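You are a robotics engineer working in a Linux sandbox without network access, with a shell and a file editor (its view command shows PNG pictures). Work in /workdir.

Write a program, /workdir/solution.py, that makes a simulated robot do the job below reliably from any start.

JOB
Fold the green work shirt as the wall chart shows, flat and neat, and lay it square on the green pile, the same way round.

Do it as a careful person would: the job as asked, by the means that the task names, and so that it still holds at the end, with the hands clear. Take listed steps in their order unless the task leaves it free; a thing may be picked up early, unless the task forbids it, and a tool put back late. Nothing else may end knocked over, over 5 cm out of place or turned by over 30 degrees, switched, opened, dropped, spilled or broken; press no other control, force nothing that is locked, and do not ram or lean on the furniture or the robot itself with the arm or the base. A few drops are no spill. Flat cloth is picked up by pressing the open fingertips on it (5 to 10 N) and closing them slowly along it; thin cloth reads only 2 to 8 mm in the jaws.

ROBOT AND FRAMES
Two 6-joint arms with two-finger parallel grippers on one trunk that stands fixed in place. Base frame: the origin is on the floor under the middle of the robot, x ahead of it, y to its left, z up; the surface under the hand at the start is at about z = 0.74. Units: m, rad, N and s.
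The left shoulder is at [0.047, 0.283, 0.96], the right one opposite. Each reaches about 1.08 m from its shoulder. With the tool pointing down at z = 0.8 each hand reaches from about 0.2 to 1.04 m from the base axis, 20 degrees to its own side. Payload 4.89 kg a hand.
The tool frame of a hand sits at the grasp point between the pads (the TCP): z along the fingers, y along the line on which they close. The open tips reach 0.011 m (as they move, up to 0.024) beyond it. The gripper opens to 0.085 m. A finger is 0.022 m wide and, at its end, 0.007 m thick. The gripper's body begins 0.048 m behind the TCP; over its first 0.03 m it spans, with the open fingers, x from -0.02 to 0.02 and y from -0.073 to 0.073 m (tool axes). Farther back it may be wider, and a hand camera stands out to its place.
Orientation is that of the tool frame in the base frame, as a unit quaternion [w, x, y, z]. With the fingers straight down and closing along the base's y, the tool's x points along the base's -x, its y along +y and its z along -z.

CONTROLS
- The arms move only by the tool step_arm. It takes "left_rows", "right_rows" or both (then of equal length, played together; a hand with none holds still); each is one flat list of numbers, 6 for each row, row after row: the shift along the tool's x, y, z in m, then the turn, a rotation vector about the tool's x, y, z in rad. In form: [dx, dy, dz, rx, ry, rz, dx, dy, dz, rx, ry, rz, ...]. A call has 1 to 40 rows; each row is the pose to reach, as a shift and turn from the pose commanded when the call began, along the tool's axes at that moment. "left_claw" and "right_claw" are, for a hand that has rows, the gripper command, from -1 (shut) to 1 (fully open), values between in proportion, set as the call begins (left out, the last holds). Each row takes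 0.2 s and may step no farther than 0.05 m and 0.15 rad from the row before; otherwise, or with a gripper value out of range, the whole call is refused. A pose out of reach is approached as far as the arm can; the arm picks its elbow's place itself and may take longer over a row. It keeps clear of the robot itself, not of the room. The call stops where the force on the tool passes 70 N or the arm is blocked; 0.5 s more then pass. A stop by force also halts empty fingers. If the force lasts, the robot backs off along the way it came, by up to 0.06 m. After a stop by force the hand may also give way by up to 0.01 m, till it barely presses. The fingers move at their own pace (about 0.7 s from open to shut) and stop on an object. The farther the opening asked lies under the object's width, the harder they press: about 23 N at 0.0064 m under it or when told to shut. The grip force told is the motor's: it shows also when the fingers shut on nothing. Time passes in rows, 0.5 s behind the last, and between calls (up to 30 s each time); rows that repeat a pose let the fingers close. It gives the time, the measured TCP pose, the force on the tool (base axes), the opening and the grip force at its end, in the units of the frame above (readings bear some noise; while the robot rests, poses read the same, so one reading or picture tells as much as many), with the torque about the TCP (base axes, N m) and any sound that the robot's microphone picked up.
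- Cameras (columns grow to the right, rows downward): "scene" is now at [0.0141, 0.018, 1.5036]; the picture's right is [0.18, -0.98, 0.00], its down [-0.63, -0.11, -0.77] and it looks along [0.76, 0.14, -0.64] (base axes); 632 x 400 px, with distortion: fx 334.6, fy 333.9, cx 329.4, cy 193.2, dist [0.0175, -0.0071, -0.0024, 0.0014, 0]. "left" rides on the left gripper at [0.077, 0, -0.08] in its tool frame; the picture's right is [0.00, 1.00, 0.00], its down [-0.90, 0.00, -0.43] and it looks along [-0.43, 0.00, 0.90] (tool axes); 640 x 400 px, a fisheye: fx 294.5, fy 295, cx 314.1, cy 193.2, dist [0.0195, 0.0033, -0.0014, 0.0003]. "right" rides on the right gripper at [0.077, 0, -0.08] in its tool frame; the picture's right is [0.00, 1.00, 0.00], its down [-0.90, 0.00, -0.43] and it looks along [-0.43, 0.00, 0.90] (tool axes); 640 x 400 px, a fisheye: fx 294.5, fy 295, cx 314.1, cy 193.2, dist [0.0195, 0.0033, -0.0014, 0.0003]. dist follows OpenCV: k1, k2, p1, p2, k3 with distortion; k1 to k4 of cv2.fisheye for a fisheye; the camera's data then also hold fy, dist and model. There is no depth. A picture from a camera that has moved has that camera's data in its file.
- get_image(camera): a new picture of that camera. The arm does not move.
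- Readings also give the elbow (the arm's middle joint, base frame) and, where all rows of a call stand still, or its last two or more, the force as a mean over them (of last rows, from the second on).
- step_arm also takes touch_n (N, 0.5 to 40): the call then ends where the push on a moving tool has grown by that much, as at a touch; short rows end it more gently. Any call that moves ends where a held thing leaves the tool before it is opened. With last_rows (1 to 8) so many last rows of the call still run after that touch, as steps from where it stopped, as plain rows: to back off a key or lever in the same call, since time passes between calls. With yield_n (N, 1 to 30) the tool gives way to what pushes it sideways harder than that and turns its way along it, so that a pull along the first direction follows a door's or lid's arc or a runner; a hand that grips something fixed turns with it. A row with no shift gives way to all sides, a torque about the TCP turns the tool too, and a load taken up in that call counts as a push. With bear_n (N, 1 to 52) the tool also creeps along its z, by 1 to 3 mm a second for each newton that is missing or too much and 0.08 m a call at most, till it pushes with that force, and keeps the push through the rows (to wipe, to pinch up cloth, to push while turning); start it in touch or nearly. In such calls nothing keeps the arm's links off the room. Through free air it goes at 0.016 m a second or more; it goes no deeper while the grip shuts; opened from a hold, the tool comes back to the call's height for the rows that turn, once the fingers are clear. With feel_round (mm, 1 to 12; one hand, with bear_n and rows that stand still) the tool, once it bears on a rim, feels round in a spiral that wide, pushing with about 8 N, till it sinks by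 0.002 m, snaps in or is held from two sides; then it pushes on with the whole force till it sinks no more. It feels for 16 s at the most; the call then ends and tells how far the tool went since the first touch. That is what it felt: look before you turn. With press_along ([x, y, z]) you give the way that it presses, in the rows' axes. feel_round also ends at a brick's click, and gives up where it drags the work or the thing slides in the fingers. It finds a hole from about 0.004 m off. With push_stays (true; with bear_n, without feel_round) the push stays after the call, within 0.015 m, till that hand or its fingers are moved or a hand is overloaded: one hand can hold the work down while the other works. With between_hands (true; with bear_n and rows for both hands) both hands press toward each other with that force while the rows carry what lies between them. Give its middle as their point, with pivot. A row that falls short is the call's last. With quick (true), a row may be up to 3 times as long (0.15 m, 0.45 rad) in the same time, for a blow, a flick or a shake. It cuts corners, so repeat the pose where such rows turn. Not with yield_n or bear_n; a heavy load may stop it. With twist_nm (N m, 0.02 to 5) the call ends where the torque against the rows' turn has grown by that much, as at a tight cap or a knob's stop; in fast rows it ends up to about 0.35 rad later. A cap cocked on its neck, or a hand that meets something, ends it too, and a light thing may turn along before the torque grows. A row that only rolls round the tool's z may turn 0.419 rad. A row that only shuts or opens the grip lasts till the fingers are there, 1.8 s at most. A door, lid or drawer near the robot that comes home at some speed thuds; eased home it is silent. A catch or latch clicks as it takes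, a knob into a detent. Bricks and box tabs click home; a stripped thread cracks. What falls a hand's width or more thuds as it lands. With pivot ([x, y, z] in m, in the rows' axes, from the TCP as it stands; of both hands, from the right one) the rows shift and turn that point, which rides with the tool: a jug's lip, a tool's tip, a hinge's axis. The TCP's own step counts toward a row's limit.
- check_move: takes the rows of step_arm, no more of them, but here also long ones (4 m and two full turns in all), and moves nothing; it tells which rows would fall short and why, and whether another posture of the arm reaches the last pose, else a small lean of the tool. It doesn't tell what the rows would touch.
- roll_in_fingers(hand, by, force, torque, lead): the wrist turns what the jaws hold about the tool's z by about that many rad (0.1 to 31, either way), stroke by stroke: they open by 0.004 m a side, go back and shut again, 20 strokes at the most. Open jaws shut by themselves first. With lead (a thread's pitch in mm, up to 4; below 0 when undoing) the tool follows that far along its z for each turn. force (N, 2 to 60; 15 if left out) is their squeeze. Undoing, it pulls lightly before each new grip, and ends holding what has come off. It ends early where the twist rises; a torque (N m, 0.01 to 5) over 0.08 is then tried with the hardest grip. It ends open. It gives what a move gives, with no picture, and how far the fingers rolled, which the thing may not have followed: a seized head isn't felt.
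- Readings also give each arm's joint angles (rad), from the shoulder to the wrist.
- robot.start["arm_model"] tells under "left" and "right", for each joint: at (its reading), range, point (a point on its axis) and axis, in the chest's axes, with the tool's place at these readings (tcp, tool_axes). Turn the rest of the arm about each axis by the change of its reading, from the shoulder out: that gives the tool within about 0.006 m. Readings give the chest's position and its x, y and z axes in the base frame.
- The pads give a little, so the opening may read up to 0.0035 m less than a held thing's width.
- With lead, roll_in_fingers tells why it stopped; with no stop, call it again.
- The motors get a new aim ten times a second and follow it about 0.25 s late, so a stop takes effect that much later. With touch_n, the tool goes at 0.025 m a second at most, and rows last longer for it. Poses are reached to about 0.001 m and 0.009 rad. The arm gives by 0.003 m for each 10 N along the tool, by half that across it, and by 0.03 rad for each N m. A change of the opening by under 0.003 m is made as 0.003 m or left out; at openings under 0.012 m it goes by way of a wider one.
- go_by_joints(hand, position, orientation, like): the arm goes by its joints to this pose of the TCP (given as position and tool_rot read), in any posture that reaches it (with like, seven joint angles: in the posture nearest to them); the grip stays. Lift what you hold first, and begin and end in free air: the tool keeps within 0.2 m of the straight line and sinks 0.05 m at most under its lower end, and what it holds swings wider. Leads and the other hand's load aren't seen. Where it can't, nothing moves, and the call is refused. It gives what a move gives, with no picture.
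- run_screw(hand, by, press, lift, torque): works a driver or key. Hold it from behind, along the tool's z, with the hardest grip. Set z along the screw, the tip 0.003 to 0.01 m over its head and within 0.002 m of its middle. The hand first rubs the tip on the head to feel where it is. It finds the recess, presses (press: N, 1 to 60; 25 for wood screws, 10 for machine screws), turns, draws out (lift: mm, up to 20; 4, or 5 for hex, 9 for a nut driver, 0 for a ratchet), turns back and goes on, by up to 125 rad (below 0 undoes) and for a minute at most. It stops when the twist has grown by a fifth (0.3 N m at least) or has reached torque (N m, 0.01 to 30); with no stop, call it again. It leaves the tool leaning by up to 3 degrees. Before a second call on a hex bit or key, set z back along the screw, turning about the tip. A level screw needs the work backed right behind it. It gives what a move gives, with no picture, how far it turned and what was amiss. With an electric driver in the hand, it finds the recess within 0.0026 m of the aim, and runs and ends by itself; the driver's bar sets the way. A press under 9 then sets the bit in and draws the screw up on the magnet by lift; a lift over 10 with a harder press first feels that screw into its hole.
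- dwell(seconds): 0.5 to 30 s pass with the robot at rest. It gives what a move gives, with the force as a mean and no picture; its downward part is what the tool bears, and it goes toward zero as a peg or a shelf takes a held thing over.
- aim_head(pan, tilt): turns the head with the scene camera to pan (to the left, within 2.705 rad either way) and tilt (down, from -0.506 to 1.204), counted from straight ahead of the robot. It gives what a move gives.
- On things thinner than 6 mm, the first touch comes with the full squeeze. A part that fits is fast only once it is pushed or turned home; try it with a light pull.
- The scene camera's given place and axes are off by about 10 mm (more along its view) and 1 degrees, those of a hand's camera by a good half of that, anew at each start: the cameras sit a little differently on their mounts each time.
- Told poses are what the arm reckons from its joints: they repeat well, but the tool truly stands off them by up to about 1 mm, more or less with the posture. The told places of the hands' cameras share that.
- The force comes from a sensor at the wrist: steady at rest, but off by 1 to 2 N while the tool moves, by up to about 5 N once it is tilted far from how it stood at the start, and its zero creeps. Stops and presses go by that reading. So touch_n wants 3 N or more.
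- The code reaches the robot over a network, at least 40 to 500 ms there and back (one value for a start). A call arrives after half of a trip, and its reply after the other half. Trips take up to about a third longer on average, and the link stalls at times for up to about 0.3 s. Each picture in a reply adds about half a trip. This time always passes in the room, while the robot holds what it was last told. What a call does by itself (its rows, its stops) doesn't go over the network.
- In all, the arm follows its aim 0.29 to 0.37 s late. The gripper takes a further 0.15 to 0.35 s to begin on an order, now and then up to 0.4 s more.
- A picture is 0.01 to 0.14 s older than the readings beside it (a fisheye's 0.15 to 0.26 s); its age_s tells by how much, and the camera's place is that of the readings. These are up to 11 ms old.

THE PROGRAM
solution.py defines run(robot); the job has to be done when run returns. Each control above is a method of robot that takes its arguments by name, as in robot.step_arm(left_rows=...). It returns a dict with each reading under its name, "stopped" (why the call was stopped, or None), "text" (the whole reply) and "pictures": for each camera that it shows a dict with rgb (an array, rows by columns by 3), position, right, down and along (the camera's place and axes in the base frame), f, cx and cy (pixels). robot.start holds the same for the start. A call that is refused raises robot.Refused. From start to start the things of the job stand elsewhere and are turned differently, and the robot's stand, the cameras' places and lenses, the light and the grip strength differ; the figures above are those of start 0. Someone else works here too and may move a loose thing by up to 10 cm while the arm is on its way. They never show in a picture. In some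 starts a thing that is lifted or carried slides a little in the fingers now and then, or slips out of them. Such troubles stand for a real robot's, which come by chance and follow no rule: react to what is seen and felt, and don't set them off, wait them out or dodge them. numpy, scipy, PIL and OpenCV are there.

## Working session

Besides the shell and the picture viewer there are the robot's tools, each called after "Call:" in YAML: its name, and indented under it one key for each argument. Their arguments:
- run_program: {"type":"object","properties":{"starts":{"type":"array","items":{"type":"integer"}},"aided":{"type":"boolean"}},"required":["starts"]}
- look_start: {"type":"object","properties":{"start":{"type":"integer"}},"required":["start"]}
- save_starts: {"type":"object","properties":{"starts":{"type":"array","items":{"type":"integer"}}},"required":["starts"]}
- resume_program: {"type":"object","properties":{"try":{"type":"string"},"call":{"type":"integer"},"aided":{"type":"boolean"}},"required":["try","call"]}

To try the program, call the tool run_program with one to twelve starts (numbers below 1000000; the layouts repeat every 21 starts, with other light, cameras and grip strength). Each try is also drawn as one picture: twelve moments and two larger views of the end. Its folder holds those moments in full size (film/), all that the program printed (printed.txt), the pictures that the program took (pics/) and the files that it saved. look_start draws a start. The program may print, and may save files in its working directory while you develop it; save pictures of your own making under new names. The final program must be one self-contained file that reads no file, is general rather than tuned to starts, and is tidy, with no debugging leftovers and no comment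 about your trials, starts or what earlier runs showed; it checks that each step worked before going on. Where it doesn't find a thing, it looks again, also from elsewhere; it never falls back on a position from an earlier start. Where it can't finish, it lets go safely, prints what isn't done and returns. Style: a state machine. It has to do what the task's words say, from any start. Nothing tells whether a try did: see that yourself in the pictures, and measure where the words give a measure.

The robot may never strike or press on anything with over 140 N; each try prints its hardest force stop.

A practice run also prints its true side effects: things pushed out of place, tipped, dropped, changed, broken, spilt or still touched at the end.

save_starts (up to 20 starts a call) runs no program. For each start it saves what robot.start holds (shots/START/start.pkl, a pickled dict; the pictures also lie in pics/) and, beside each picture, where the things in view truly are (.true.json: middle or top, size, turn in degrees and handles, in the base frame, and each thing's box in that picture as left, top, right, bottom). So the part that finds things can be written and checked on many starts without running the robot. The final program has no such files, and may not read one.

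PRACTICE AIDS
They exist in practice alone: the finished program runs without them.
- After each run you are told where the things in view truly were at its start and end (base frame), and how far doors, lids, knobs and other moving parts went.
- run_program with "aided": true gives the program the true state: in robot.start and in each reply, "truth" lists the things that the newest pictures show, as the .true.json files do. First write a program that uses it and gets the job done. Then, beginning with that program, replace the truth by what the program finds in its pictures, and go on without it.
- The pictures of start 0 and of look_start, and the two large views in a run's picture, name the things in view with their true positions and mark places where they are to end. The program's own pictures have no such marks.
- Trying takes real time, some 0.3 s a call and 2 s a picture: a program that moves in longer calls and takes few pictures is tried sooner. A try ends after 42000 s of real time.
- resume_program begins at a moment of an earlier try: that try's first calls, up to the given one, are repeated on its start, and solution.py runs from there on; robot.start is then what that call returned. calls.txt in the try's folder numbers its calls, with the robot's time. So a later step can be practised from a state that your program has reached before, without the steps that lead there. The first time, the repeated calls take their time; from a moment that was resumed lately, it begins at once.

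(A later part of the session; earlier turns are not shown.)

```bash
cd /workdir && cat build.sh && ./build.sh final && wc solution.py && sed -n 1,400p solution.py
```

```text
#!/bin/bash
# build.sh [debug [run state key=value...]|final]
cd /workdir; cat src/s1_geom.py src/s2_vision.py src/s3_motion.py src/s4_states.py > /workdir/built.py
if [ "$1" = debug ]; then shift; python dev/mkdebug.py "$@"; elif [ "$1" = final ]; then cp built.py solution.py; fi
 1540  9688 79812 solution.py
"""Fold the green work shirt as the wall chart shows and lay it square on the green pile."""
import itertools
import re

import cv2
import numpy as np
from scipy.optimize import least_squares
from scipy.spatial.transform import Rotation

LEFT, RIGHT = 'left', 'right'
HANDS = (LEFT, RIGHT)
SIDE = {LEFT: 1.0, RIGHT: -1.0}
OTHER = {LEFT: RIGHT, RIGHT: LEFT}
TABLE = 0.74

# The shirt, measured from its hem and its middle line, and its folded size.
PRINT_AT, COLLAR_AT, PRINT_TO_NECK = 0.479, 0.665, 0.2
FOLDED_WIDTH, FOLDED_LENGTH, COLLAR_TO_FOLD, PRINT_OFF_MIDDLE = 0.286, 0.36, 0.077, -0.027


class Trouble(Exception):
    """A move or a grip did not come out as it should."""


class Missed(Trouble):
    """A pinch caught too little of the cloth."""


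class Unlike(Exception):
    """The shirt does not lie as the next step needs it."""


def expect(condition, otherwise):
    if not condition:
        raise Unlike(otherwise)


# ---------------------------------------------------------------- geometry

def vec(*values):
    return np.array(values, float)


def norm(v):
    return float(np.linalg.norm(v))


def unit(v):
    return np.asarray(v, float) / (norm(v) + 1e-12)


def heading(angle):
    return vec(np.cos(angle), np.sin(angle))


def angle_of(v):
    return float(np.arctan2(v[1], v[0]))


def left_of(v):
    return vec(-v[1], v[0])


def wrap(angle, period=2 * np.pi):
    return (angle + period / 2) % period - period / 2


def above(xy, height):
    """The point that lies a given height over a place on the table."""
    return vec(xy[0], xy[1], TABLE + height)


def turn(rotation_vector):
    return Rotation.from_rotvec(rotation_vector).as_matrix()


def turn_between(a, b):
    return Rotation.from_matrix(a.T @ b).as_rotvec()


def tool_frame(yaw, lean=(0.0, 0.0)):
    """Fingers down, turned by yaw, then leant so that they point along the level vector lean (rad)."""
    lean = np.asarray(lean, float)
    axis = np.stack([lean[..., 1], -lean[..., 0], 0 * lean[..., 0]], -1)
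    c, s = np.cos(yaw), np.sin(yaw)
    return turn(axis) @ np.array([[-c, -s, 0], [-s, c, 0], [0, 0, -1]])


# ---------------------------------------------------------------- the arms

UPPER_ARM, FOREARM, WRIST, TOOL, WRIST_OFFSET = 0.425, 0.392, 0.100, 0.242, 0.134
FINGERTIP = 0.023
STRETCH = 0.806
BALL_RADII = vec(0.075, 0.075, 0.06, 0.06, 0.065, 0.065, 0.05, 0.045, 0.045, 0.05, 0.05, 0.05, 0.05,
                 0.05, 0.045, 0.042, 0.04, 0.024, 0.024, 0.027, 0.012)
HUB_BALL = 12


def arm_base(hand):
    return vec(0.06, 0.42 * SIDE[hand], 0.96)


def span(hand, point):
    """Level distance of a point from the arm's base."""
    return norm(np.asarray(point)[:2] - arm_base(hand)[:2])


def farthest_x(hand, y, radius):
    """The largest x at this y that lies within a radius of the arm's base."""
    base = arm_base(hand)
    return base[0] + np.sqrt(max(radius ** 2 - (y - base[1]) ** 2, 0.0))


def arm_shape(hand, tip, frames):
    """For several tool frames at one fingertip place: balls that cover the arm, its stretch and two wrist angles."""
    s, base, up = SIDE[hand], arm_base(hand), vec(0, 0, 1)
    x, y, z = frames[:, :, 0], frames[:, :, 1], frames[:, :, 2]
    position = tip - FINGERTIP * z
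    hub = position - TOOL * z
    w = hub - base
    r = np.sqrt(np.maximum(w[:, 0] ** 2 + w[:, 1] ** 2 - WRIST_OFFSET ** 2, 1e-6))
    azimuth = np.arctan2(w[:, 1], w[:, 0]) + s * np.arctan2(WRIST_OFFSET, r)
    out = np.stack([np.cos(azimuth), np.sin(azimuth), 0 * r], 1)
    inner = s * np.stack([out[:, 1], -out[:, 0], 0 * r], 1)
    pitch = np.arctan2((z * out).sum(1), -z[:, 2])
    link = out * np.cos(pitch)[:, None] + up * np.sin(pitch)[:, None]
    a, b = r - WRIST * np.cos(pitch), w[:, 2] - WRIST * np.sin(pitch)
    stretch = np.hypot(a, b)
    bend = np.arccos(np.clip((stretch ** 2 - UPPER_ARM ** 2 - FOREARM ** 2) / (2 * UPPER_ARM * FOREARM), -1, 1))
    lift = np.arctan2(a, b) - np.arctan2(FOREARM * np.sin(bend), UPPER_ARM + FOREARM * np.cos(bend))
    elbow = base + UPPER_ARM * (out * np.sin(lift)[:, None] + up * np.cos(lift)[:, None])
    knuckle = hub - WRIST * link
    wrist = knuckle - WRIST_OFFSET * inner
    sideways = (z * inner).sum(1)
    roll = np.arctan2(-(x * np.cross(z, link)).sum(1), -(x * link).sum(1))
    balls = [base + 0 * inner] + [base + 0.137 * inner + t * (elbow - base) for t in (0, 0.3, 0.65, 1)]
    balls += [elbow + t * (wrist - elbow) for t in (0, 0.25, 0.5, 0.75, 1)]
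    balls += [(wrist + knuckle) / 2, knuckle, hub - 0.02 * z, hub + 0.04 * z]
    balls += [position - d * z for d in (0.15, 0.11, 0.075)]
    balls += [position - 0.055 * z + d * y for d in (-0.04, 0.04)]
    balls += [position + 0.085 * x - 0.09 * z, position - 0.01 * z]
    return np.stack(balls, 1), stretch, sideways, roll


class Room:
    """The table's edges, the walls and the strip that is free to work on."""

    def __init__(self):
        self.front, self.back, self.wall = 0.0, 2.0, -2.0
        self.left, self.tall, self.pile = 2.0, 2.0, None

    def right(self):
        return float(self.pile.corners()[:, 1].max())

    def ground(self, point, margin=0.035):
        """Height over the table of what lies at or close to a place."""
        return self.pile.gear.height if self.pile.covers(point[:2], margin) else 0.0

    def clearance(self, points):
        """Distance of points from the table, what stands on it, the walls and the robot's own stand."""
        x, y, z = points[..., 0], points[..., 1], points[..., 2]
        floor = TABLE + 0.025 * (y > self.left - 0.02)
        if self.pile:
            floor = floor + self.pile.gear.height * self.pile.covers(points[..., :2], 0.02)
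        sign = np.stack([self.tall - y, self.front + 0.4 - x, z - TABLE - 0.23])
        stand = np.stack([x - 0.17, z - 0.8])
        return np.min([z - floor, self.back - x, y - self.wall, np.hypot(x, y) - 0.1,
                       np.linalg.norm(np.maximum(sign, 0), axis=0),
                       np.linalg.norm(np.maximum(stand, 0), axis=0)], axis=0)


# ---------------------------------------------------------------- seeing

CELL = 0.0025
UNSEEN, BARE, GREEN, PALE, THING = range(5)
CLOTH_HEIGHT = 0.005


def cells(low, high, cell=CELL):
    """A grid of places on the table; the first index runs along x."""
    ranges = (np.arange(a, b, cell, dtype='f4') for a, b in zip(low, high))
    return np.stack(np.meshgrid(*ranges, indexing='ij'), -1)


def disc(radius):
    return cv2.getStructuringElement(cv2.MORPH_ELLIPSE, (2 * radius + 1, 2 * radius + 1))


def opened(mask, radius):
    return cv2.morphologyEx(mask.astype('u1'), cv2.MORPH_OPEN, disc(radius)) > 0


def closed(mask, radius):
    return cv2.morphologyEx(mask.astype('u1'), cv2.MORPH_CLOSE, disc(radius)) > 0


def grown(mask, radius):
    return cv2.dilate(mask.astype('u1'), disc(radius)) > 0


def blobs(mask, least):
    """The connected parts of a mask that have at least so many cells, the largest first."""
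    _, labels, stats, _ = cv2.connectedComponentsWithStats(mask.astype('u1'))
    sizes = stats[1:, cv2.CC_STAT_AREA]
    return [labels == 1 + i for i in np.argsort(-sizes) if sizes[i] >= least]


def border(mask):
    """The cells along the outer border of a mask's largest part, in order."""
    contours, _ = cv2.findContours(mask.astype('u1'), cv2.RETR_EXTERNAL, cv2.CHAIN_APPROX_NONE)
    return max(contours, key=cv2.contourArea)[:, 0]


def filled(mask):
    return cv2.fillPoly(np.zeros(mask.shape, 'u1'), [border(mask)], 1) > 0


class Box:
    """A rectangle on the table: its middle, the way its length points, its size, and any print on it."""

    def __init__(self, middle, angle, length, width, gear=None):
        self.middle, self.angle, self.length, self.width = np.asarray(middle, float), angle, length, width
        self.gear = gear
        self.along = heading(angle)
        self.across = left_of(self.along)

    def at(self, along, across):
        return self.middle + along * self.along + across * self.across

    def local(self, points):
        return (points - self.middle) @ np.array([self.along, self.across]).T

    def covers(self, points, margin=0.0):
        local = abs(self.local(points))
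        return (local[..., 0] < self.length / 2 + margin) & (local[..., 1] < self.width / 2 + margin)

    def corners(self):
        return np.array([self.at(a * self.length / 2, b * self.width / 2) for a in (-1, 1) for b in (-1, 1)])

    def following(self, gear):
        """This box, moved as its print has moved."""
        angle = self.angle + gear.angle_near(self.gear.spin) - self.gear.spin
        middle = Box(gear.middle, angle, 0.0, 0.0).at(*-self.local(self.gear.middle))
        return Box(middle, angle, self.length, self.width, gear)


class View:
    """A picture whose pixels are sorted into bare wood, green cloth and pale print."""

    def __init__(self, camera, picture, mount, wood=None):
        self.camera, self.picture = camera, picture
        self.remount(mount)
        red, green, blue = cv2.split(np.log(cv2.GaussianBlur(picture['rgb'], (0, 0), 0.8).astype('f4') + 2))
        self.light, tint = green, np.dstack([red - green, green - blue, green])
        if wood is None:
            samples = self.sample(tint, cells((0.5, -0.4), (0.9, 0.2), 0.01), 0.0).reshape(-1, 3)
            wood = np.median(samples[(samples[:, 0] > 0) & (samples[:, 2] > 4)], axis=0)
        self.wood = wood
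        redder, yellower, lighter = cv2.split(tint - wood.astype('f4'))
        by_fingers = np.arange(len(green))[:, None] > picture['cy'] + 20
        self.kinds = np.select([(redder < -0.26) & (yellower > -0.25) & (green > 2.5),
                                (abs(redder - 0.035) < 0.105) & (abs(yellower - 0.03) < 0.25) & (lighter > -0.75),
                                (redder < -0.07) & (yellower > -0.42) & (lighter > -0.35),
                                by_fingers & (lighter < -0.5)],
                               [GREEN, BARE, PALE, UNSEEN], THING).astype('u1')
        self.kinds[(self.kinds == PALE) & grown(opened(self.kinds == BARE, 1), 2)] = THING

    def pose(self, mount):
        """The camera's place and axes, given by how much it is shifted and turned on its mount."""
        axes = np.array([self.picture[name] for name in ('right', 'down', 'along')])
        return self.picture['position'] + mount[:3] @ axes, turn(mount[3:]) @ axes

    def remount(self, mount):
        self.place, self.axes = self.pose(mount)

    def pixels(self, points):
        lens, k = self.picture, np.asarray(self.picture['dist'], 'f4')
        x, y, z = np.moveaxis((points - self.place.astype('f4')) @ self.axes.T.astype('f4'), -1, 0)
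        if lens['model'] == 'fisheye':
            r = np.sqrt(x * x + y * y) + 1e-9
            angle = np.arctan2(r, z)
            t, seen = angle * angle, angle < 1.05
            scale = angle * (1 + t * (k[0] + t * (k[1] + t * (k[2] + t * k[3])))) / r
            u, v = x * scale, y * scale
        else:
            x, y = x / np.maximum(z, 1e-3), y / np.maximum(z, 1e-3)
            t = x * x + y * y
            scale, seen = 1 + t * (k[0] + t * (k[1] + t * k[4])), (z > 0) & (t < 2.2)
            u = x * scale + 2 * k[2] * x * y + k[3] * (t + 2 * x * x)
            v = y * scale + 2 * k[3] * x * y + k[2] * (t + 2 * y * y)
        return (np.where(seen, u * lens['f'] + lens['cx'], -9).astype('f4'),
                np.where(seen, v * lens['fy'] + lens['cy'], -9).astype('f4'))

    def sample(self, image, grid, height):
        """What an image of this view shows at a grid's places, at a height over the table."""
        u, v = self.pixels(np.dstack([grid, np.full(grid.shape[:2], TABLE + height, 'f4')]))
        return cv2.remap(image, u, v, cv2.INTER_NEAREST if image.dtype == np.uint8 else cv2.INTER_LINEAR)

    def lifted(self, points, height, to):
        """Where the lines of sight to points at one height pass another height."""
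        over = self.place[2] - TABLE
        return self.place[:2] + (points - self.place[:2]) * ((over - to) / (over - height))

    def plan(self, grid, height):
        return self.sample(self.kinds, grid, height)


class Eyes:
    """Takes views, with what is known about each camera's mount and colour cast."""

    def __init__(self, robot):
        self.robot = robot
        self.mounts = {camera: np.zeros(6) for camera in robot.start['pictures']}
        self.first = {camera: View(camera, picture, self.mounts[camera])
                      for camera, picture in robot.start['pictures'].items()}

    def view(self, camera):
        picture = self.robot.get_image(camera=camera)['pictures'][camera]
        return View(camera, picture, self.mounts[camera], self.first[camera].wood)


def grain(view, grid):
    """The wood's grain as a view shows it, and where it shows any."""
    steep = np.linalg.norm(grid - view.place[:2], axis=2) < 1.25 * (view.place[2] - TABLE)
    valid = (~grown(~closed(view.plan(grid, 0.0) == BARE, 1), 4) & steep).astype('f4')
    light = view.sample(view.light, grid, 0.0) * valid

    def mean(sigma):
        return cv2.GaussianBlur(light, (0, 0), sigma) / (cv2.GaussianBlur(valid, (0, 0), sigma) + 1e-6)
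    return np.clip(mean(1.0) - mean(5.0), -0.03, 0.03) * valid, valid


def grain_matches(first, second, reach, half=24):
    """Patches of grain that two views share: (cell, shift in cells, weight matrix) for each."""
    (a, a_valid), (b, b_valid) = first, second
    shared = cv2.blur(a_valid * b_valid, (2 * half, 2 * half))
    rim = half + reach
    for i, j in itertools.product(range(rim, a.shape[0] - rim, 28), range(rim, a.shape[1] - rim, 28)):
        if shared[i, j] < 0.85:
            continue
        score = cv2.matchTemplate(b[i - rim:i + rim, j - rim:j + rim], a[i - half:i + half, j - half:j + half],
                                  cv2.TM_CCOEFF_NORMED)
        p, q = np.unravel_index(score.argmax(), score.shape)
        if score[p, q] < 0.45 or min(p, q) < 1 or max(p, q) > 2 * reach - 1:
            continue
        s = score[p - 1:p + 2, q - 1:q + 2].astype(float)
        mixed = (s[0, 2] + s[2, 0] - s[0, 0] - s[2, 2]) / 4
        bend = np.array([[2 * s[1, 1] - s[0, 1] - s[2, 1], mixed], [mixed, 2 * s[1, 1] - s[1, 0] - s[1, 2]]])
        if np.linalg.eigvalsh(bend)[0] > 0.003:
            offset = np.linalg.solve(bend, [(s[2, 1] - s[0, 1]) / 2, (s[1, 2] - s[1, 0]) / 2])
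            yield (i, j), vec(p, q) - reach + offset, np.linalg.cholesky(bend / (1.1 - s[1, 1])).T


def calibrate(views, mounts):
    """Find how the hand cameras really sit, so that all views agree about the wood's grain."""
    grid = cells((0.15, -0.9), (1.25, 0.65))
    spread = np.tile(np.repeat([0.004, 0.007], 3), 2)
    for reach in (9, 4):
        grains = [grain(view, grid) for view in views]
        matches = [(m, n, grid[cell], grid[cell] + shift * CELL, weight)
                   for m, n in itertools.combinations(range(len(views)), 2)
                   for cell, shift, weight in grain_matches(grains[m], grains[n], reach)]
        if len(matches) < 10:
            return False
        m, n, here, there, weights = (np.array(column) for column in zip(*matches))
        rays = [np.array([views[v].axes @ (above(p, 0.0) - views[v].place) for v, p in zip(which, points)])
                for which, points in ((m, here), (n, there))]

        def misfit(guess):
            trial = dict(zip(HANDS, (guess * spread).reshape(2, 6)))
            places, axes = (np.array(column) for column in zip(*(v.pose(trial[v.camera]) for v in views)))
            hits = []
            for which, ray in zip((m, n), rays):
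                way = np.einsum('ni,nij->nj', ray, axes[which])
                hits.append(places[which, :2] + way[:, :2] * (TABLE - places[which, 2:]) / way[:, 2:])
            return np.r_[np.einsum('nij,nj->ni', weights, (hits[0] - hits[1]) / CELL).ravel() * 2, guess * 0.5]
        guess = np.concatenate([mounts[hand] for hand in HANDS]) / spread
        for loss in ('soft_l1', 'cauchy'):
            guess = least_squares(misfit, guess, loss=loss, max_nfev=25).x
        mounts.update(zip(HANDS, (guess * spread).reshape(2, 6)))
        for view in views:
            view.remount(mounts[view.camera])
    return True


def find_room(views, room):
    """Fill in the table's edges from where bare wood is seen."""
    grid = cells((0.05, -1.3), (1.45, 0.9), 0.005)
    bare = blobs(opened(np.any([view.plan(grid, 0.0) == BARE for view in views], axis=0), 1), 4000)
    if not bare:
        return False
    x, y = grid[:, 0, 0], grid[0, :, 1]
    rows, columns = x[bare[0].sum(1) > 50], y[bare[0].sum(0) > 12]
    room.front, room.back, room.wall = float(rows[0]), float(rows[-1]) - 0.01, float(columns[0]) + 0.02
    return True


def find_clutter(views, room):
    """Fill in where the other things on the table begin, left of the pile."""
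    grid = cells((room.front + 0.025, room.right() + 0.3), (room.front + 0.66, room.right() + 1.1), 0.005)
```

```bash
cd /workdir && sed -n 400,800p solution.py
```

```text
    grid = cells((room.front + 0.025, room.right() + 0.3), (room.front + 0.66, room.right() + 1.1), 0.005)
    plans = np.array([view.plan(grid, 0.003) for view in views])
    bare = opened((plans == BARE).any(0), 1)
    cloth = grown(opened((plans == GREEN).any(0) & ~bare, 2), 6)
    things = blobs(opened(((plans >= PALE).sum(0) >= 2) & ~bare & ~cloth, 1), 10)
    points = np.vstack([grid[thing] for thing in things] + [grid[-1, -1]])
    room.left = float(points[:, 1].min())
    room.tall = max(float(points[points[:, 0] > room.front + 0.42, 1].min()) - 0.02, room.left)


class Print:
    """The gear on a shirt's chest: its middle, its height, and its turn (to within a tooth) if it lies whole."""

    TEETH, FIRST_TOOTH, AREA = 12, -0.166, 0.0085

    def __init__(self, middle, height, spin):
        self.middle, self.height, self.spin = middle, height, spin

    def angle_near(self, angle):
        return angle + wrap(self.spin - angle, 2 * np.pi / self.TEETH)


def prints_in(view, grid, height, allowed):
    """Pale patches amid green in one view: (merit, middle, gear phase or None) for each."""
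    plan = view.plan(grid, height)
    found = []
    for patch in blobs(closed(opened(plan == PALE, 1), 3), 40)[:8]:
        shape = filled(patch)
        middle, area = grid[shape].mean(0), shape.sum() * CELL ** 2
        amid = (plan[grown(shape, 5) & ~grown(shape, 2)] == GREEN).mean()
        if area < 1.6 * Print.AREA and amid > 0.3 and allowed(middle):
            spokes = grid[grown(shape, 2) & (plan == PALE)] - middle
            phase = np.exp(1j * Print.TEETH * np.arctan2(spokes[:, 1], spokes[:, 0])).mean()
            whole = amid > 0.9 and area > 0.65 * Print.AREA and abs(phase) > 0.03
            found.append((area * amid ** 2 * (1 + 3 * whole), middle, phase if whole else None))
    return found


def find_print(views, grid, height, allowed=lambda middle: True):
    """The best print on a grid, located by all the views that show it; None if there is none."""
    seen = [(max(found, key=lambda f: f[0]), view) for view in views
            for found in [prints_in(view, grid, height, allowed)] if found]
    if not seen:
        return None
    (top, anchor, phase), _ = max(seen, key=lambda s: s[0][0])
    seen = [(f, view) for f, view in seen if f[0] > 0.3 * top and norm(f[1] - anchor) < 0.1]
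    weights = np.array([f[0] / top for f, _ in seen])[:, None]

    def sightings(at):
        return np.array([view.lifted(f[1], height, at) for f, view in seen])

    def middle(at):
        return (weights * sightings(at)).sum(0) / weights.sum()
    doubt = 0.012 if phase is None else 0.002
    at = min(np.arange(0.004, 0.15, 0.002),
             key=lambda h: (weights * (sightings(h) - middle(h)) ** 2).sum() / doubt ** 2 + ((h - height) / 0.02) ** 2)
    phases = [f[2] for f, _ in seen if f[2] is not None]
    spin = None if phase is None else np.angle(sum(phases)) / Print.TEETH - Print.FIRST_TOOTH
    return Print(middle(at), float(at), spin)


def footprint(views, grid, height):
    """Where a flat green thing of this height stands: no view sees wood at its foot or at its top."""
    plans = np.array([view.plan(grid, at) for view in views for at in (0.004, height - 0.004)])
    return opened((plans == GREEN).any(0) & ~(plans == BARE).any(0), 2)


def plans_around(pile, views, grid, margin):
    """What each view shows on the table, without what the pile covers or hides."""
    plans = np.array([view.plan(grid, CLOTH_HEIGHT) for view in views])
    for plan, view in zip(plans, views):
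        hidden = pile.covers(grid, 0.025) | pile.covers(view.lifted(grid, CLOTH_HEIGHT, pile.gear.height), margin)
        plan[hidden & (plan != BARE)] = UNSEEN
    return plans


def find_pile(views, grid):
    """The pile's top shirt as a box whose length points to the collar, with its print; None if unseen."""
    gear = find_print(views, grid, 0.04)
    if gear is None or gear.spin is None:
        return None
    grid = cells(gear.middle - 0.3, gear.middle + 0.3)
    stands = footprint(views, grid, gear.height) | (np.linalg.norm(grid - gear.middle, axis=2) < 0.09)

    def fit(box):
        return stands[box.covers(grid, -0.015)].mean() - stands[box.covers(grid, 0.05) & ~box.covers(grid, 0.02)].mean()
    pile = max((Box(gear.middle - PRINT_OFF_MIDDLE * heading(angle), angle, FOLDED_LENGTH, FOLDED_WIDTH, gear)
                for angle in map(gear.angle_near, (-0.52, 0.0, 0.52))), key=fit)
    return pile if fit(pile) > 0.6 else None


class Shape:
    """The shirt's outline on the table, merged from several views."""

    def __init__(self, views, room):
        grid = cells((room.front - 0.04, room.wall), (room.back, room.left + 0.25))
        plans = plans_around(room.pile, views, grid, 0.015)
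        bare = (plans == BARE).any(0)
        green = opened((plans == GREEN).any(0) & ~bare, 1)
        pale = (plans == PALE).any(0) & ~bare & grown(green, 12) & (grid[..., 1] < room.left - 0.01)
        parts = blobs(opened(closed(green | pale, 2) & ~bare, 1), 1500)
        expect(parts, 'the shirt is not in sight')
        mask = filled(max(parts, key=lambda part: (part & green).sum()))
        columns, rows = border(mask).T
        self.views, self.points, self.outline = views, grid[mask].astype(float), grid[rows, columns].astype(float)
        self.free = grown(bare, 4)[rows, columns] | (abs(self.outline[:, 0] - room.front) < 0.02)
        self.middle = self.points.mean(0)

    def find_print(self, height):
        grid = cells(self.points.min(0) - 0.08, self.points.max(0) + 0.08)
        return find_print(self.views, grid, height,
                          lambda middle: np.linalg.norm(self.points - middle, axis=1).min() < 0.02)

    def tip(self, score, reach=0.05):
        """The free outline point where a score is highest, and the way into the cloth from there."""
        values = np.where(self.free, score(self.outline), -np.inf)
        expect(np.isfinite(values.max()), 'no free edge of the shirt is in sight')
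        best = self.outline[values.argmax()]
        near = np.linalg.norm(self.outline - best, axis=1) < 0.03
        point = self.outline[near & (values > values.max() - 0.003)].mean(0)
        return point, unit(self.points[np.linalg.norm(self.points - point, axis=1) < reach].mean(0) - point)

    def profile(self, origin, along, outward, low, high):
        """How far the cloth reaches outward from a line, centimetre by centimetre along it."""
        t, r = (self.outline - origin) @ along, (self.outline - origin) @ outward
        rows = []
        for at in np.arange(low, high, 0.01):
            near = np.flatnonzero(abs(t - at) < 0.005)
            if len(near) and self.free[near[r[near].argmax()]]:
                rows.append((at, r[near].max() + CELL / 2))
        return np.array(rows).reshape(-1, 2)

    def section(self, origin, along, low, high):
        """The cloth's middle and its width, over a stretch of a line."""
        across = left_of(along)
        sides = [self.profile(origin, along, sign * across, low, high)[:, 1] for sign in (-1, 1)]
        expect(min(map(len, sides)) >= 4, 'a side of the shirt is not in sight')
        right, left = -np.median(sides[0]), np.median(sides[1])
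        return origin + along * (low + high) / 2 + across * (left + right) / 2, left - right

    def edge(self, origin, along, outward, low, high):
        """The straight line that fits such a profile: (its point abreast of the origin, its direction)."""
        t, r = self.profile(origin, along, outward, low, high).T
        expect(len(t) >= 6, 'an edge of the shirt is not in sight')
        i, j = np.triu_indices(len(t), len(t) // 3)
        slope = np.median((r[j] - r[i]) / (t[j] - t[i]))
        return origin + outward * np.median(r - slope * t), unit(along + slope * outward)


# ---------------------------------------------------------------- motion

PINCH_OPENING, FULL_OPENING = 0.045, 0.085
TIP_TRAVEL, FINGER_WIDTH = 0.013, 0.022
PINCH_FORCE, RUB = 6.5, 0.0012
PAT_FORCE, PAT_RISE = 10.0, 0.06
CLOTH_STIFFNESS = 150.0
MOST_ROWS = 11
LEANS = np.array([(0.0, 0.0)] + [size * heading(a) for size in np.arange(0.12, 1.5, 0.12)
                                 for a in np.linspace(0, 2 * np.pi, 8 + 2 * int(size * 14), endpoint=False)])


class Aim:
    """Where the fingertips go, the hand's yaw, the lean wished for, and whether it must be kept along the jaws."""

    def __init__(self, position, yaw, lean=(0.0, 0.0), level=False):
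        self.position, self.yaw, self.lean, self.level = np.asarray(position, float), yaw, vec(*lean), level

    def turned(self, angle):
        return Aim(self.position, self.yaw + angle, self.lean, self.level)

    def shifted(self, x, y, z):
        return Aim(self.position + [x, y, z], self.yaw, self.lean, self.level)


def as_stops(paths):
    return [dict(zip(paths, aims)) for aims in zip(*paths.values())]


class Arms:
    """Plans and plays the moves of both arms, clear of the room and of each other.

    A stop is a dict with an Aim for each hand that moves. While a hand holds cloth, the half turns
    chosen at its pinch are added to the yaw of its aims.
    """

    def __init__(self, robot, room):
        self.robot, self.room, self.state = robot, room, dict(robot.start)
        self.position, self.lean = {}, {}
        self.yaw, self.half_turns = dict.fromkeys(HANDS, 0.0), dict.fromkeys(HANDS, 0.0)
        self.shut, self.strokes, self.misses = set(), {}, 0
        for hand in HANDS:
            self.read_pose(hand, with_turn=True)

    def measured(self, hand):
        w, x, y, z = self.state[hand + '_tool_rot']
        frame = Rotation.from_quat([x, y, z, w]).as_matrix()
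        return self.state[hand + '_position'] + FINGERTIP * frame[:, 2], frame

    def read_pose(self, hand, with_turn=False):
        self.position[hand], frame = self.measured(hand)
        if with_turn:
            lean = self.lean[hand] = unit(frame[:2, 2]) * np.arccos(np.clip(-frame[2, 2], -1, 1))
            self.yaw[hand] += wrap(angle_of(-(turn([-lean[1], lean[0], 0]) @ frame)[:, 0]) - self.yaw[hand])

    def frame(self, hand):
        return tool_frame(self.yaw[hand], self.lean[hand])

    def place(self, hand):
        return self.position[hand][:2]

    def height(self, hand):
        return self.position[hand][2] - TABLE

    def here(self, hand):
        return Aim(self.position[hand], self.yaw[hand] - self.half_turns[hand], self.lean[hand])

    def row(self, hand, shift):
        """A pose for a track: the hand as it is, moved by a level shift."""
        return self.position[hand] + np.r_[shift, 0.0], self.yaw[hand], self.lean[hand]

    def width(self, hand):
        return self.state[hand + '_gripper_width']

    def holds(self, hand):
        return hand in self.shut and 0.0006 < self.width(hand) < 0.03

    def balls(self, hand):
        return arm_shape(hand, self.position[hand], self.frame(hand)[None])[0][0]

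    def best_lean(self, hand, aim, others=None, previous=None):
        """The lean that suits an aim best: (lean, the arm's balls, shortfall in m, cost)."""
        if aim.level:
            closing = left_of(heading(aim.yaw))
            leans = np.arange(-1.0, 1.01, 0.05)[:, None] * heading(aim.yaw) + (aim.lean @ closing) * closing
        else:
            leans = np.vstack([LEANS, aim.lean])
        balls, stretch, sideways, roll = arm_shape(hand, aim.position, tool_frame(aim.yaw, leans))
        gap = (self.room.clearance(balls[:, 2:-1]) - BALL_RADII[2:-1]).min(1)
        roll += 2 * np.pi * np.round((angle_of(aim.position - arm_base(hand)) - aim.yaw - roll) / (2 * np.pi))
        short = np.maximum(stretch - STRETCH, 0) * 3 + np.maximum(0.19 - stretch, 0) + np.maximum(-gap, 0)
        short += np.maximum(0.17 - np.linalg.norm(balls[:, HUB_BALL, :2] - arm_base(hand)[:2], axis=1), 0)
        short += 0.2 * np.maximum(abs(sideways) - 0.88, 0) + 0.1 * np.maximum(abs(roll) - 2.98, 0)
        crowding = np.maximum(0.015 - gap, 0)
        if others is not None:
            squares = (balls ** 2).sum(2)[:, :, None] + (others ** 2).sum(1) - 2 * balls @ others.T
            apart = (np.sqrt(np.maximum(squares, 0)) - BALL_RADII[:, None] - BALL_RADII).min((1, 2))
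            short += np.maximum(0.015 - apart, 0)
            crowding += 0.5 * np.maximum(0.05 - apart, 0)
        cost = 200 * short + 12 * crowding + 8 * np.maximum(stretch - 0.78, 0) + ((leans - aim.lean) ** 2).sum(1)
        if previous is not None:
            cost += 0.3 * ((leans - previous) ** 2).sum(1)
        best = np.argmin(cost)
        return leans[best], balls[best], short[best], cost[best]

    def settle(self, stop, previous=None):
        """Leans for the hands at one stop: (leans, shortfall, cost)."""
        balls = {hand: None if hand in stop else self.balls(hand) for hand in HANDS}
        found = {}
        for hand in (list(stop) * 2)[:2 * len(stop) - 1]:
            found[hand] = self.best_lean(hand, stop[hand], balls[OTHER[hand]], previous and previous[hand])
            balls[hand] = found[hand][1]
        return ({hand: f[0] for hand, f in found.items()},
                sum(f[2] for f in found.values()), sum(f[3] for f in found.values()))

    def choose_half_turns(self, stops):
        """Half a turn makes no difference to a pinch: (cost, shortfall at the pinch, half turns that suit best)."""
        choices, weights = [], vec(4.0, *[1.0] * (len(stops) - 1))
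        for hand, first in stops[0].items():
            scored = []
            for extra in np.pi * np.arange(-3, 4):
                if abs(first.yaw + extra - angle_of(first.position - arm_base(hand))) < 3.3:
                    cost = weights @ [self.best_lean(hand, stop[hand].turned(extra))[3] for stop in stops]
                    scored.append((cost + 0.04 * abs(first.yaw + extra - self.yaw[hand]), extra))
            choices.append(sorted(scored)[:2])
        results = []
        for choice in itertools.product(*choices):
            extras = {**self.half_turns, **{hand: extra for hand, (_, extra) in zip(stops[0], choice)}}
            settled = [self.settle({hand: aim.turned(extras[hand]) for hand, aim in stop.items()}) for stop in stops]
            turning = sum(abs(aim.yaw + extras[hand] - self.yaw[hand]) for hand, aim in stops[0].items())
            results.append((weights @ [s[2] for s in settled] + 0.04 * turning, settled[0][1], extras))
        return min(results, key=lambda result: result[0])

    def move(self, stops, speed=0.5, wait=0, rest=0, opening=None):
        """Take the hands through the stops together, with still rows before (wait) and after (rest).

        The way is played in short calls, so that the grips are checked often.
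        """
        hands = list(stops[0])
        track = {hand: [(self.position[hand], self.yaw[hand], self.lean[hand])] * (1 + wait) for hand in hands}
        for stop in stops:
            stop = {hand: stop[hand].turned(self.half_turns[hand]) for hand in hands}
            begin = {hand: track[hand][-1] for hand in hands}
            legs = int(np.ceil(max(max(norm(stop[hand].position - begin[hand][0]) / 0.2,
                                       abs(stop[hand].yaw - begin[hand][1]), 0.01) for hand in hands)))
            for leg in range(1, legs + 1):
                t = leg / legs
                now = {hand: Aim(begin[hand][0] * (1 - t) + aim.position * t, begin[hand][1] * (1 - t) + aim.yaw * t,
                                 aim.lean * t, aim.level and leg == legs) for hand, aim in stop.items()}
                last = {hand: track[hand][-1] for hand in hands}
                leans = self.settle(now, {hand: last[hand][2] for hand in hands})[0]
                ends = {hand: (now[hand].position, now[hand].yaw, leans[hand]) for hand in hands}
                rows = max(max(norm(ends[hand][0] - last[hand][0]) / (0.2 * speed),
                               np.hypot(ends[hand][1] - last[hand][1], norm(ends[hand][2] - last[hand][2])) / 0.33)
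                           for hand in hands)
                rows = max(1, int(np.ceil(rows - 0.03)))
                for hand in hands:
                    track[hand] += [tuple(a + (b - a) * row / rows for a, b in zip(last[hand], ends[hand]))
                                    for row in range(1, rows + 1)]
        track = {hand: track[hand][1:] + track[hand][-1:] * rest for hand in hands}
        count = len(track[hands[0]])
        for part in np.array_split(range(count), np.ceil(count / MOST_ROWS)):
            self.play({hand: [poses[row] for row in part] for hand, poses in track.items()}, opening)
        for hand in hands:
            short = norm(self.measured(hand)[0] - self.position[hand]) > 0.025
            if rest or short:
                self.read_pose(hand, with_turn=short)
            if short:
                raise Trouble(f'the {hand} hand fell short of its aim')

    def play(self, track, opening=None, **feel):
        """One call: rows for a track of poses. With a stop by feel, the hands must not turn in it."""
        call = dict(feel)
        for hand, poses in track.items():
            start = self.frame(hand)
            origin = self.position[hand] - FINGERTIP * start[:, 2]
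            frames = [tool_frame(yaw, lean) for _, yaw, lean in poses]
            rows = np.array([np.r_[start.T @ (pose[0] - FINGERTIP * frame[:, 2] - origin), turn_between(start, frame)]
                             for pose, frame in zip(poses, frames)])
            steps = np.diff(np.vstack([np.zeros(6), rows]), axis=0).reshape(-1, 2, 3)
            if (np.linalg.norm(steps, axis=2) > [0.049, 0.148]).any():
                call['quick'] = True
            call[hand + '_rows'] = rows.ravel().tolist()
            if hand in self.shut:
                call[hand + '_claw'] = -1.0
            elif opening:
                call[hand + '_claw'] = float(np.clip(opening / 0.0425 - 1, -1, 1))
        self.state.update(self.robot.step_arm(**call))
        trouble = None if feel else self.state['stopped']
        if trouble and 'left the tool' in trouble and not self.shut:
            for hand in track:
                self.read_pose(hand, with_turn=True)
            row = re.search(r'row (\d+)', trouble)
            rest = {hand: [Aim(*pose).turned(-self.half_turns[hand]) for pose in poses[int(row[1]) - 1 if row else -1:]]
                    for hand, poses in track.items()}
            return self.move(as_stops(rest), opening=opening)
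        for hand, poses in track.items():
            self.position[hand], self.yaw[hand], self.lean[hand] = poses[-1]
            if feel or trouble:
                self.read_pose(hand, with_turn=bool(trouble))
        empty = [hand for hand in self.shut if not self.holds(hand) and not ('bear_n' in feel and hand in track)]
        if empty or trouble:
            raise Trouble(f'the {empty[0]} hand is empty' if empty else trouble)

    def within_reach(self, hand, aim):
        """The aim, turned a little if the hand cannot reach it as it is."""
        for twist in (0.0, 0.2, -0.2, 0.4, -0.4):
            if min(self.best_lean(hand, aim.turned(twist + extra))[2] for extra in np.pi * np.arange(-2, 3)) < 0.005:
                return aim.turned(twist)
        return aim

    def set_down(self, spots, later=(), opening=PINCH_OPENING):
        """Press the open fingertips on the cloth at these aims; later are the stops to come."""
        _, short, half_turns = self.choose_half_turns([spots, *later])
        if short > 0.02:
            raise Unlike('the cloth is out of reach')
        self.half_turns = half_turns
        shorter = TIP_TRAVEL * (opening / FULL_OPENING) ** 2
        self.move([{hand: aim.shifted(0, 0, rise - shorter) for hand, aim in spots.items()}
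                   for rise in (0.115, 0.035, 0.01, 0.0)], speed=0.55, opening=opening)
        for _ in range(3):
            if min(self.state[hand + '_wrist_force'][2] for hand in spots) < 4.0:
                self.press(spots, PINCH_FORCE, 3)

    def pinch(self, spots, later=(), opening=PINCH_OPENING, thinnest=0.0018):
        """Set the fingertips down and shut them on the cloth, rubbing it a little meanwhile."""
        self.set_down({hand: self.within_reach(hand, aim) for hand, aim in spots.items()}, later, opening)
        self.shut.update(spots)
        for rubs in (max(3, round(opening / 0.017)), 3, 3):
            if max(map(self.width, spots)) > 0.014:
                self.play({hand: [self.row(hand, rub * heading(self.yaw[hand])) for rub in (RUB, 0.0) * rubs]
                           for hand in spots}, bear_n=PINCH_FORCE)
        for hand in spots:
            if not thinnest < self.width(hand) < 0.03:
                self.misses += 1
                raise Missed(f'the {hand} hand did not catch the cloth')
        self.misses = 0

    def press(self, hands, force, rows=1, shift=(0.0, 0.0)):
        """Bear on what lies under the fingertips, and slide it by a shift."""
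        self.play({hand: [self.row(hand, vec(*shift) * row / rows) for row in range(1, rows + 1)] for hand in hands},
                  bear_n=force)

    def lift(self, hand, rise):
        """Take an open hand straight up."""
        self.move([{hand: self.here(hand).shifted(0, 0, rise)}], 0.2)

    def pat(self, hand, spots):
        """At each of these aims the open fingertips press the cloth flat."""
        spots = [self.within_reach(hand, aim) for aim in spots]
        self.half_turns = self.choose_half_turns([{hand: aim} for aim in spots])[2]
        way = [spots[0].shifted(0, 0, 2 * PAT_RISE)]
```

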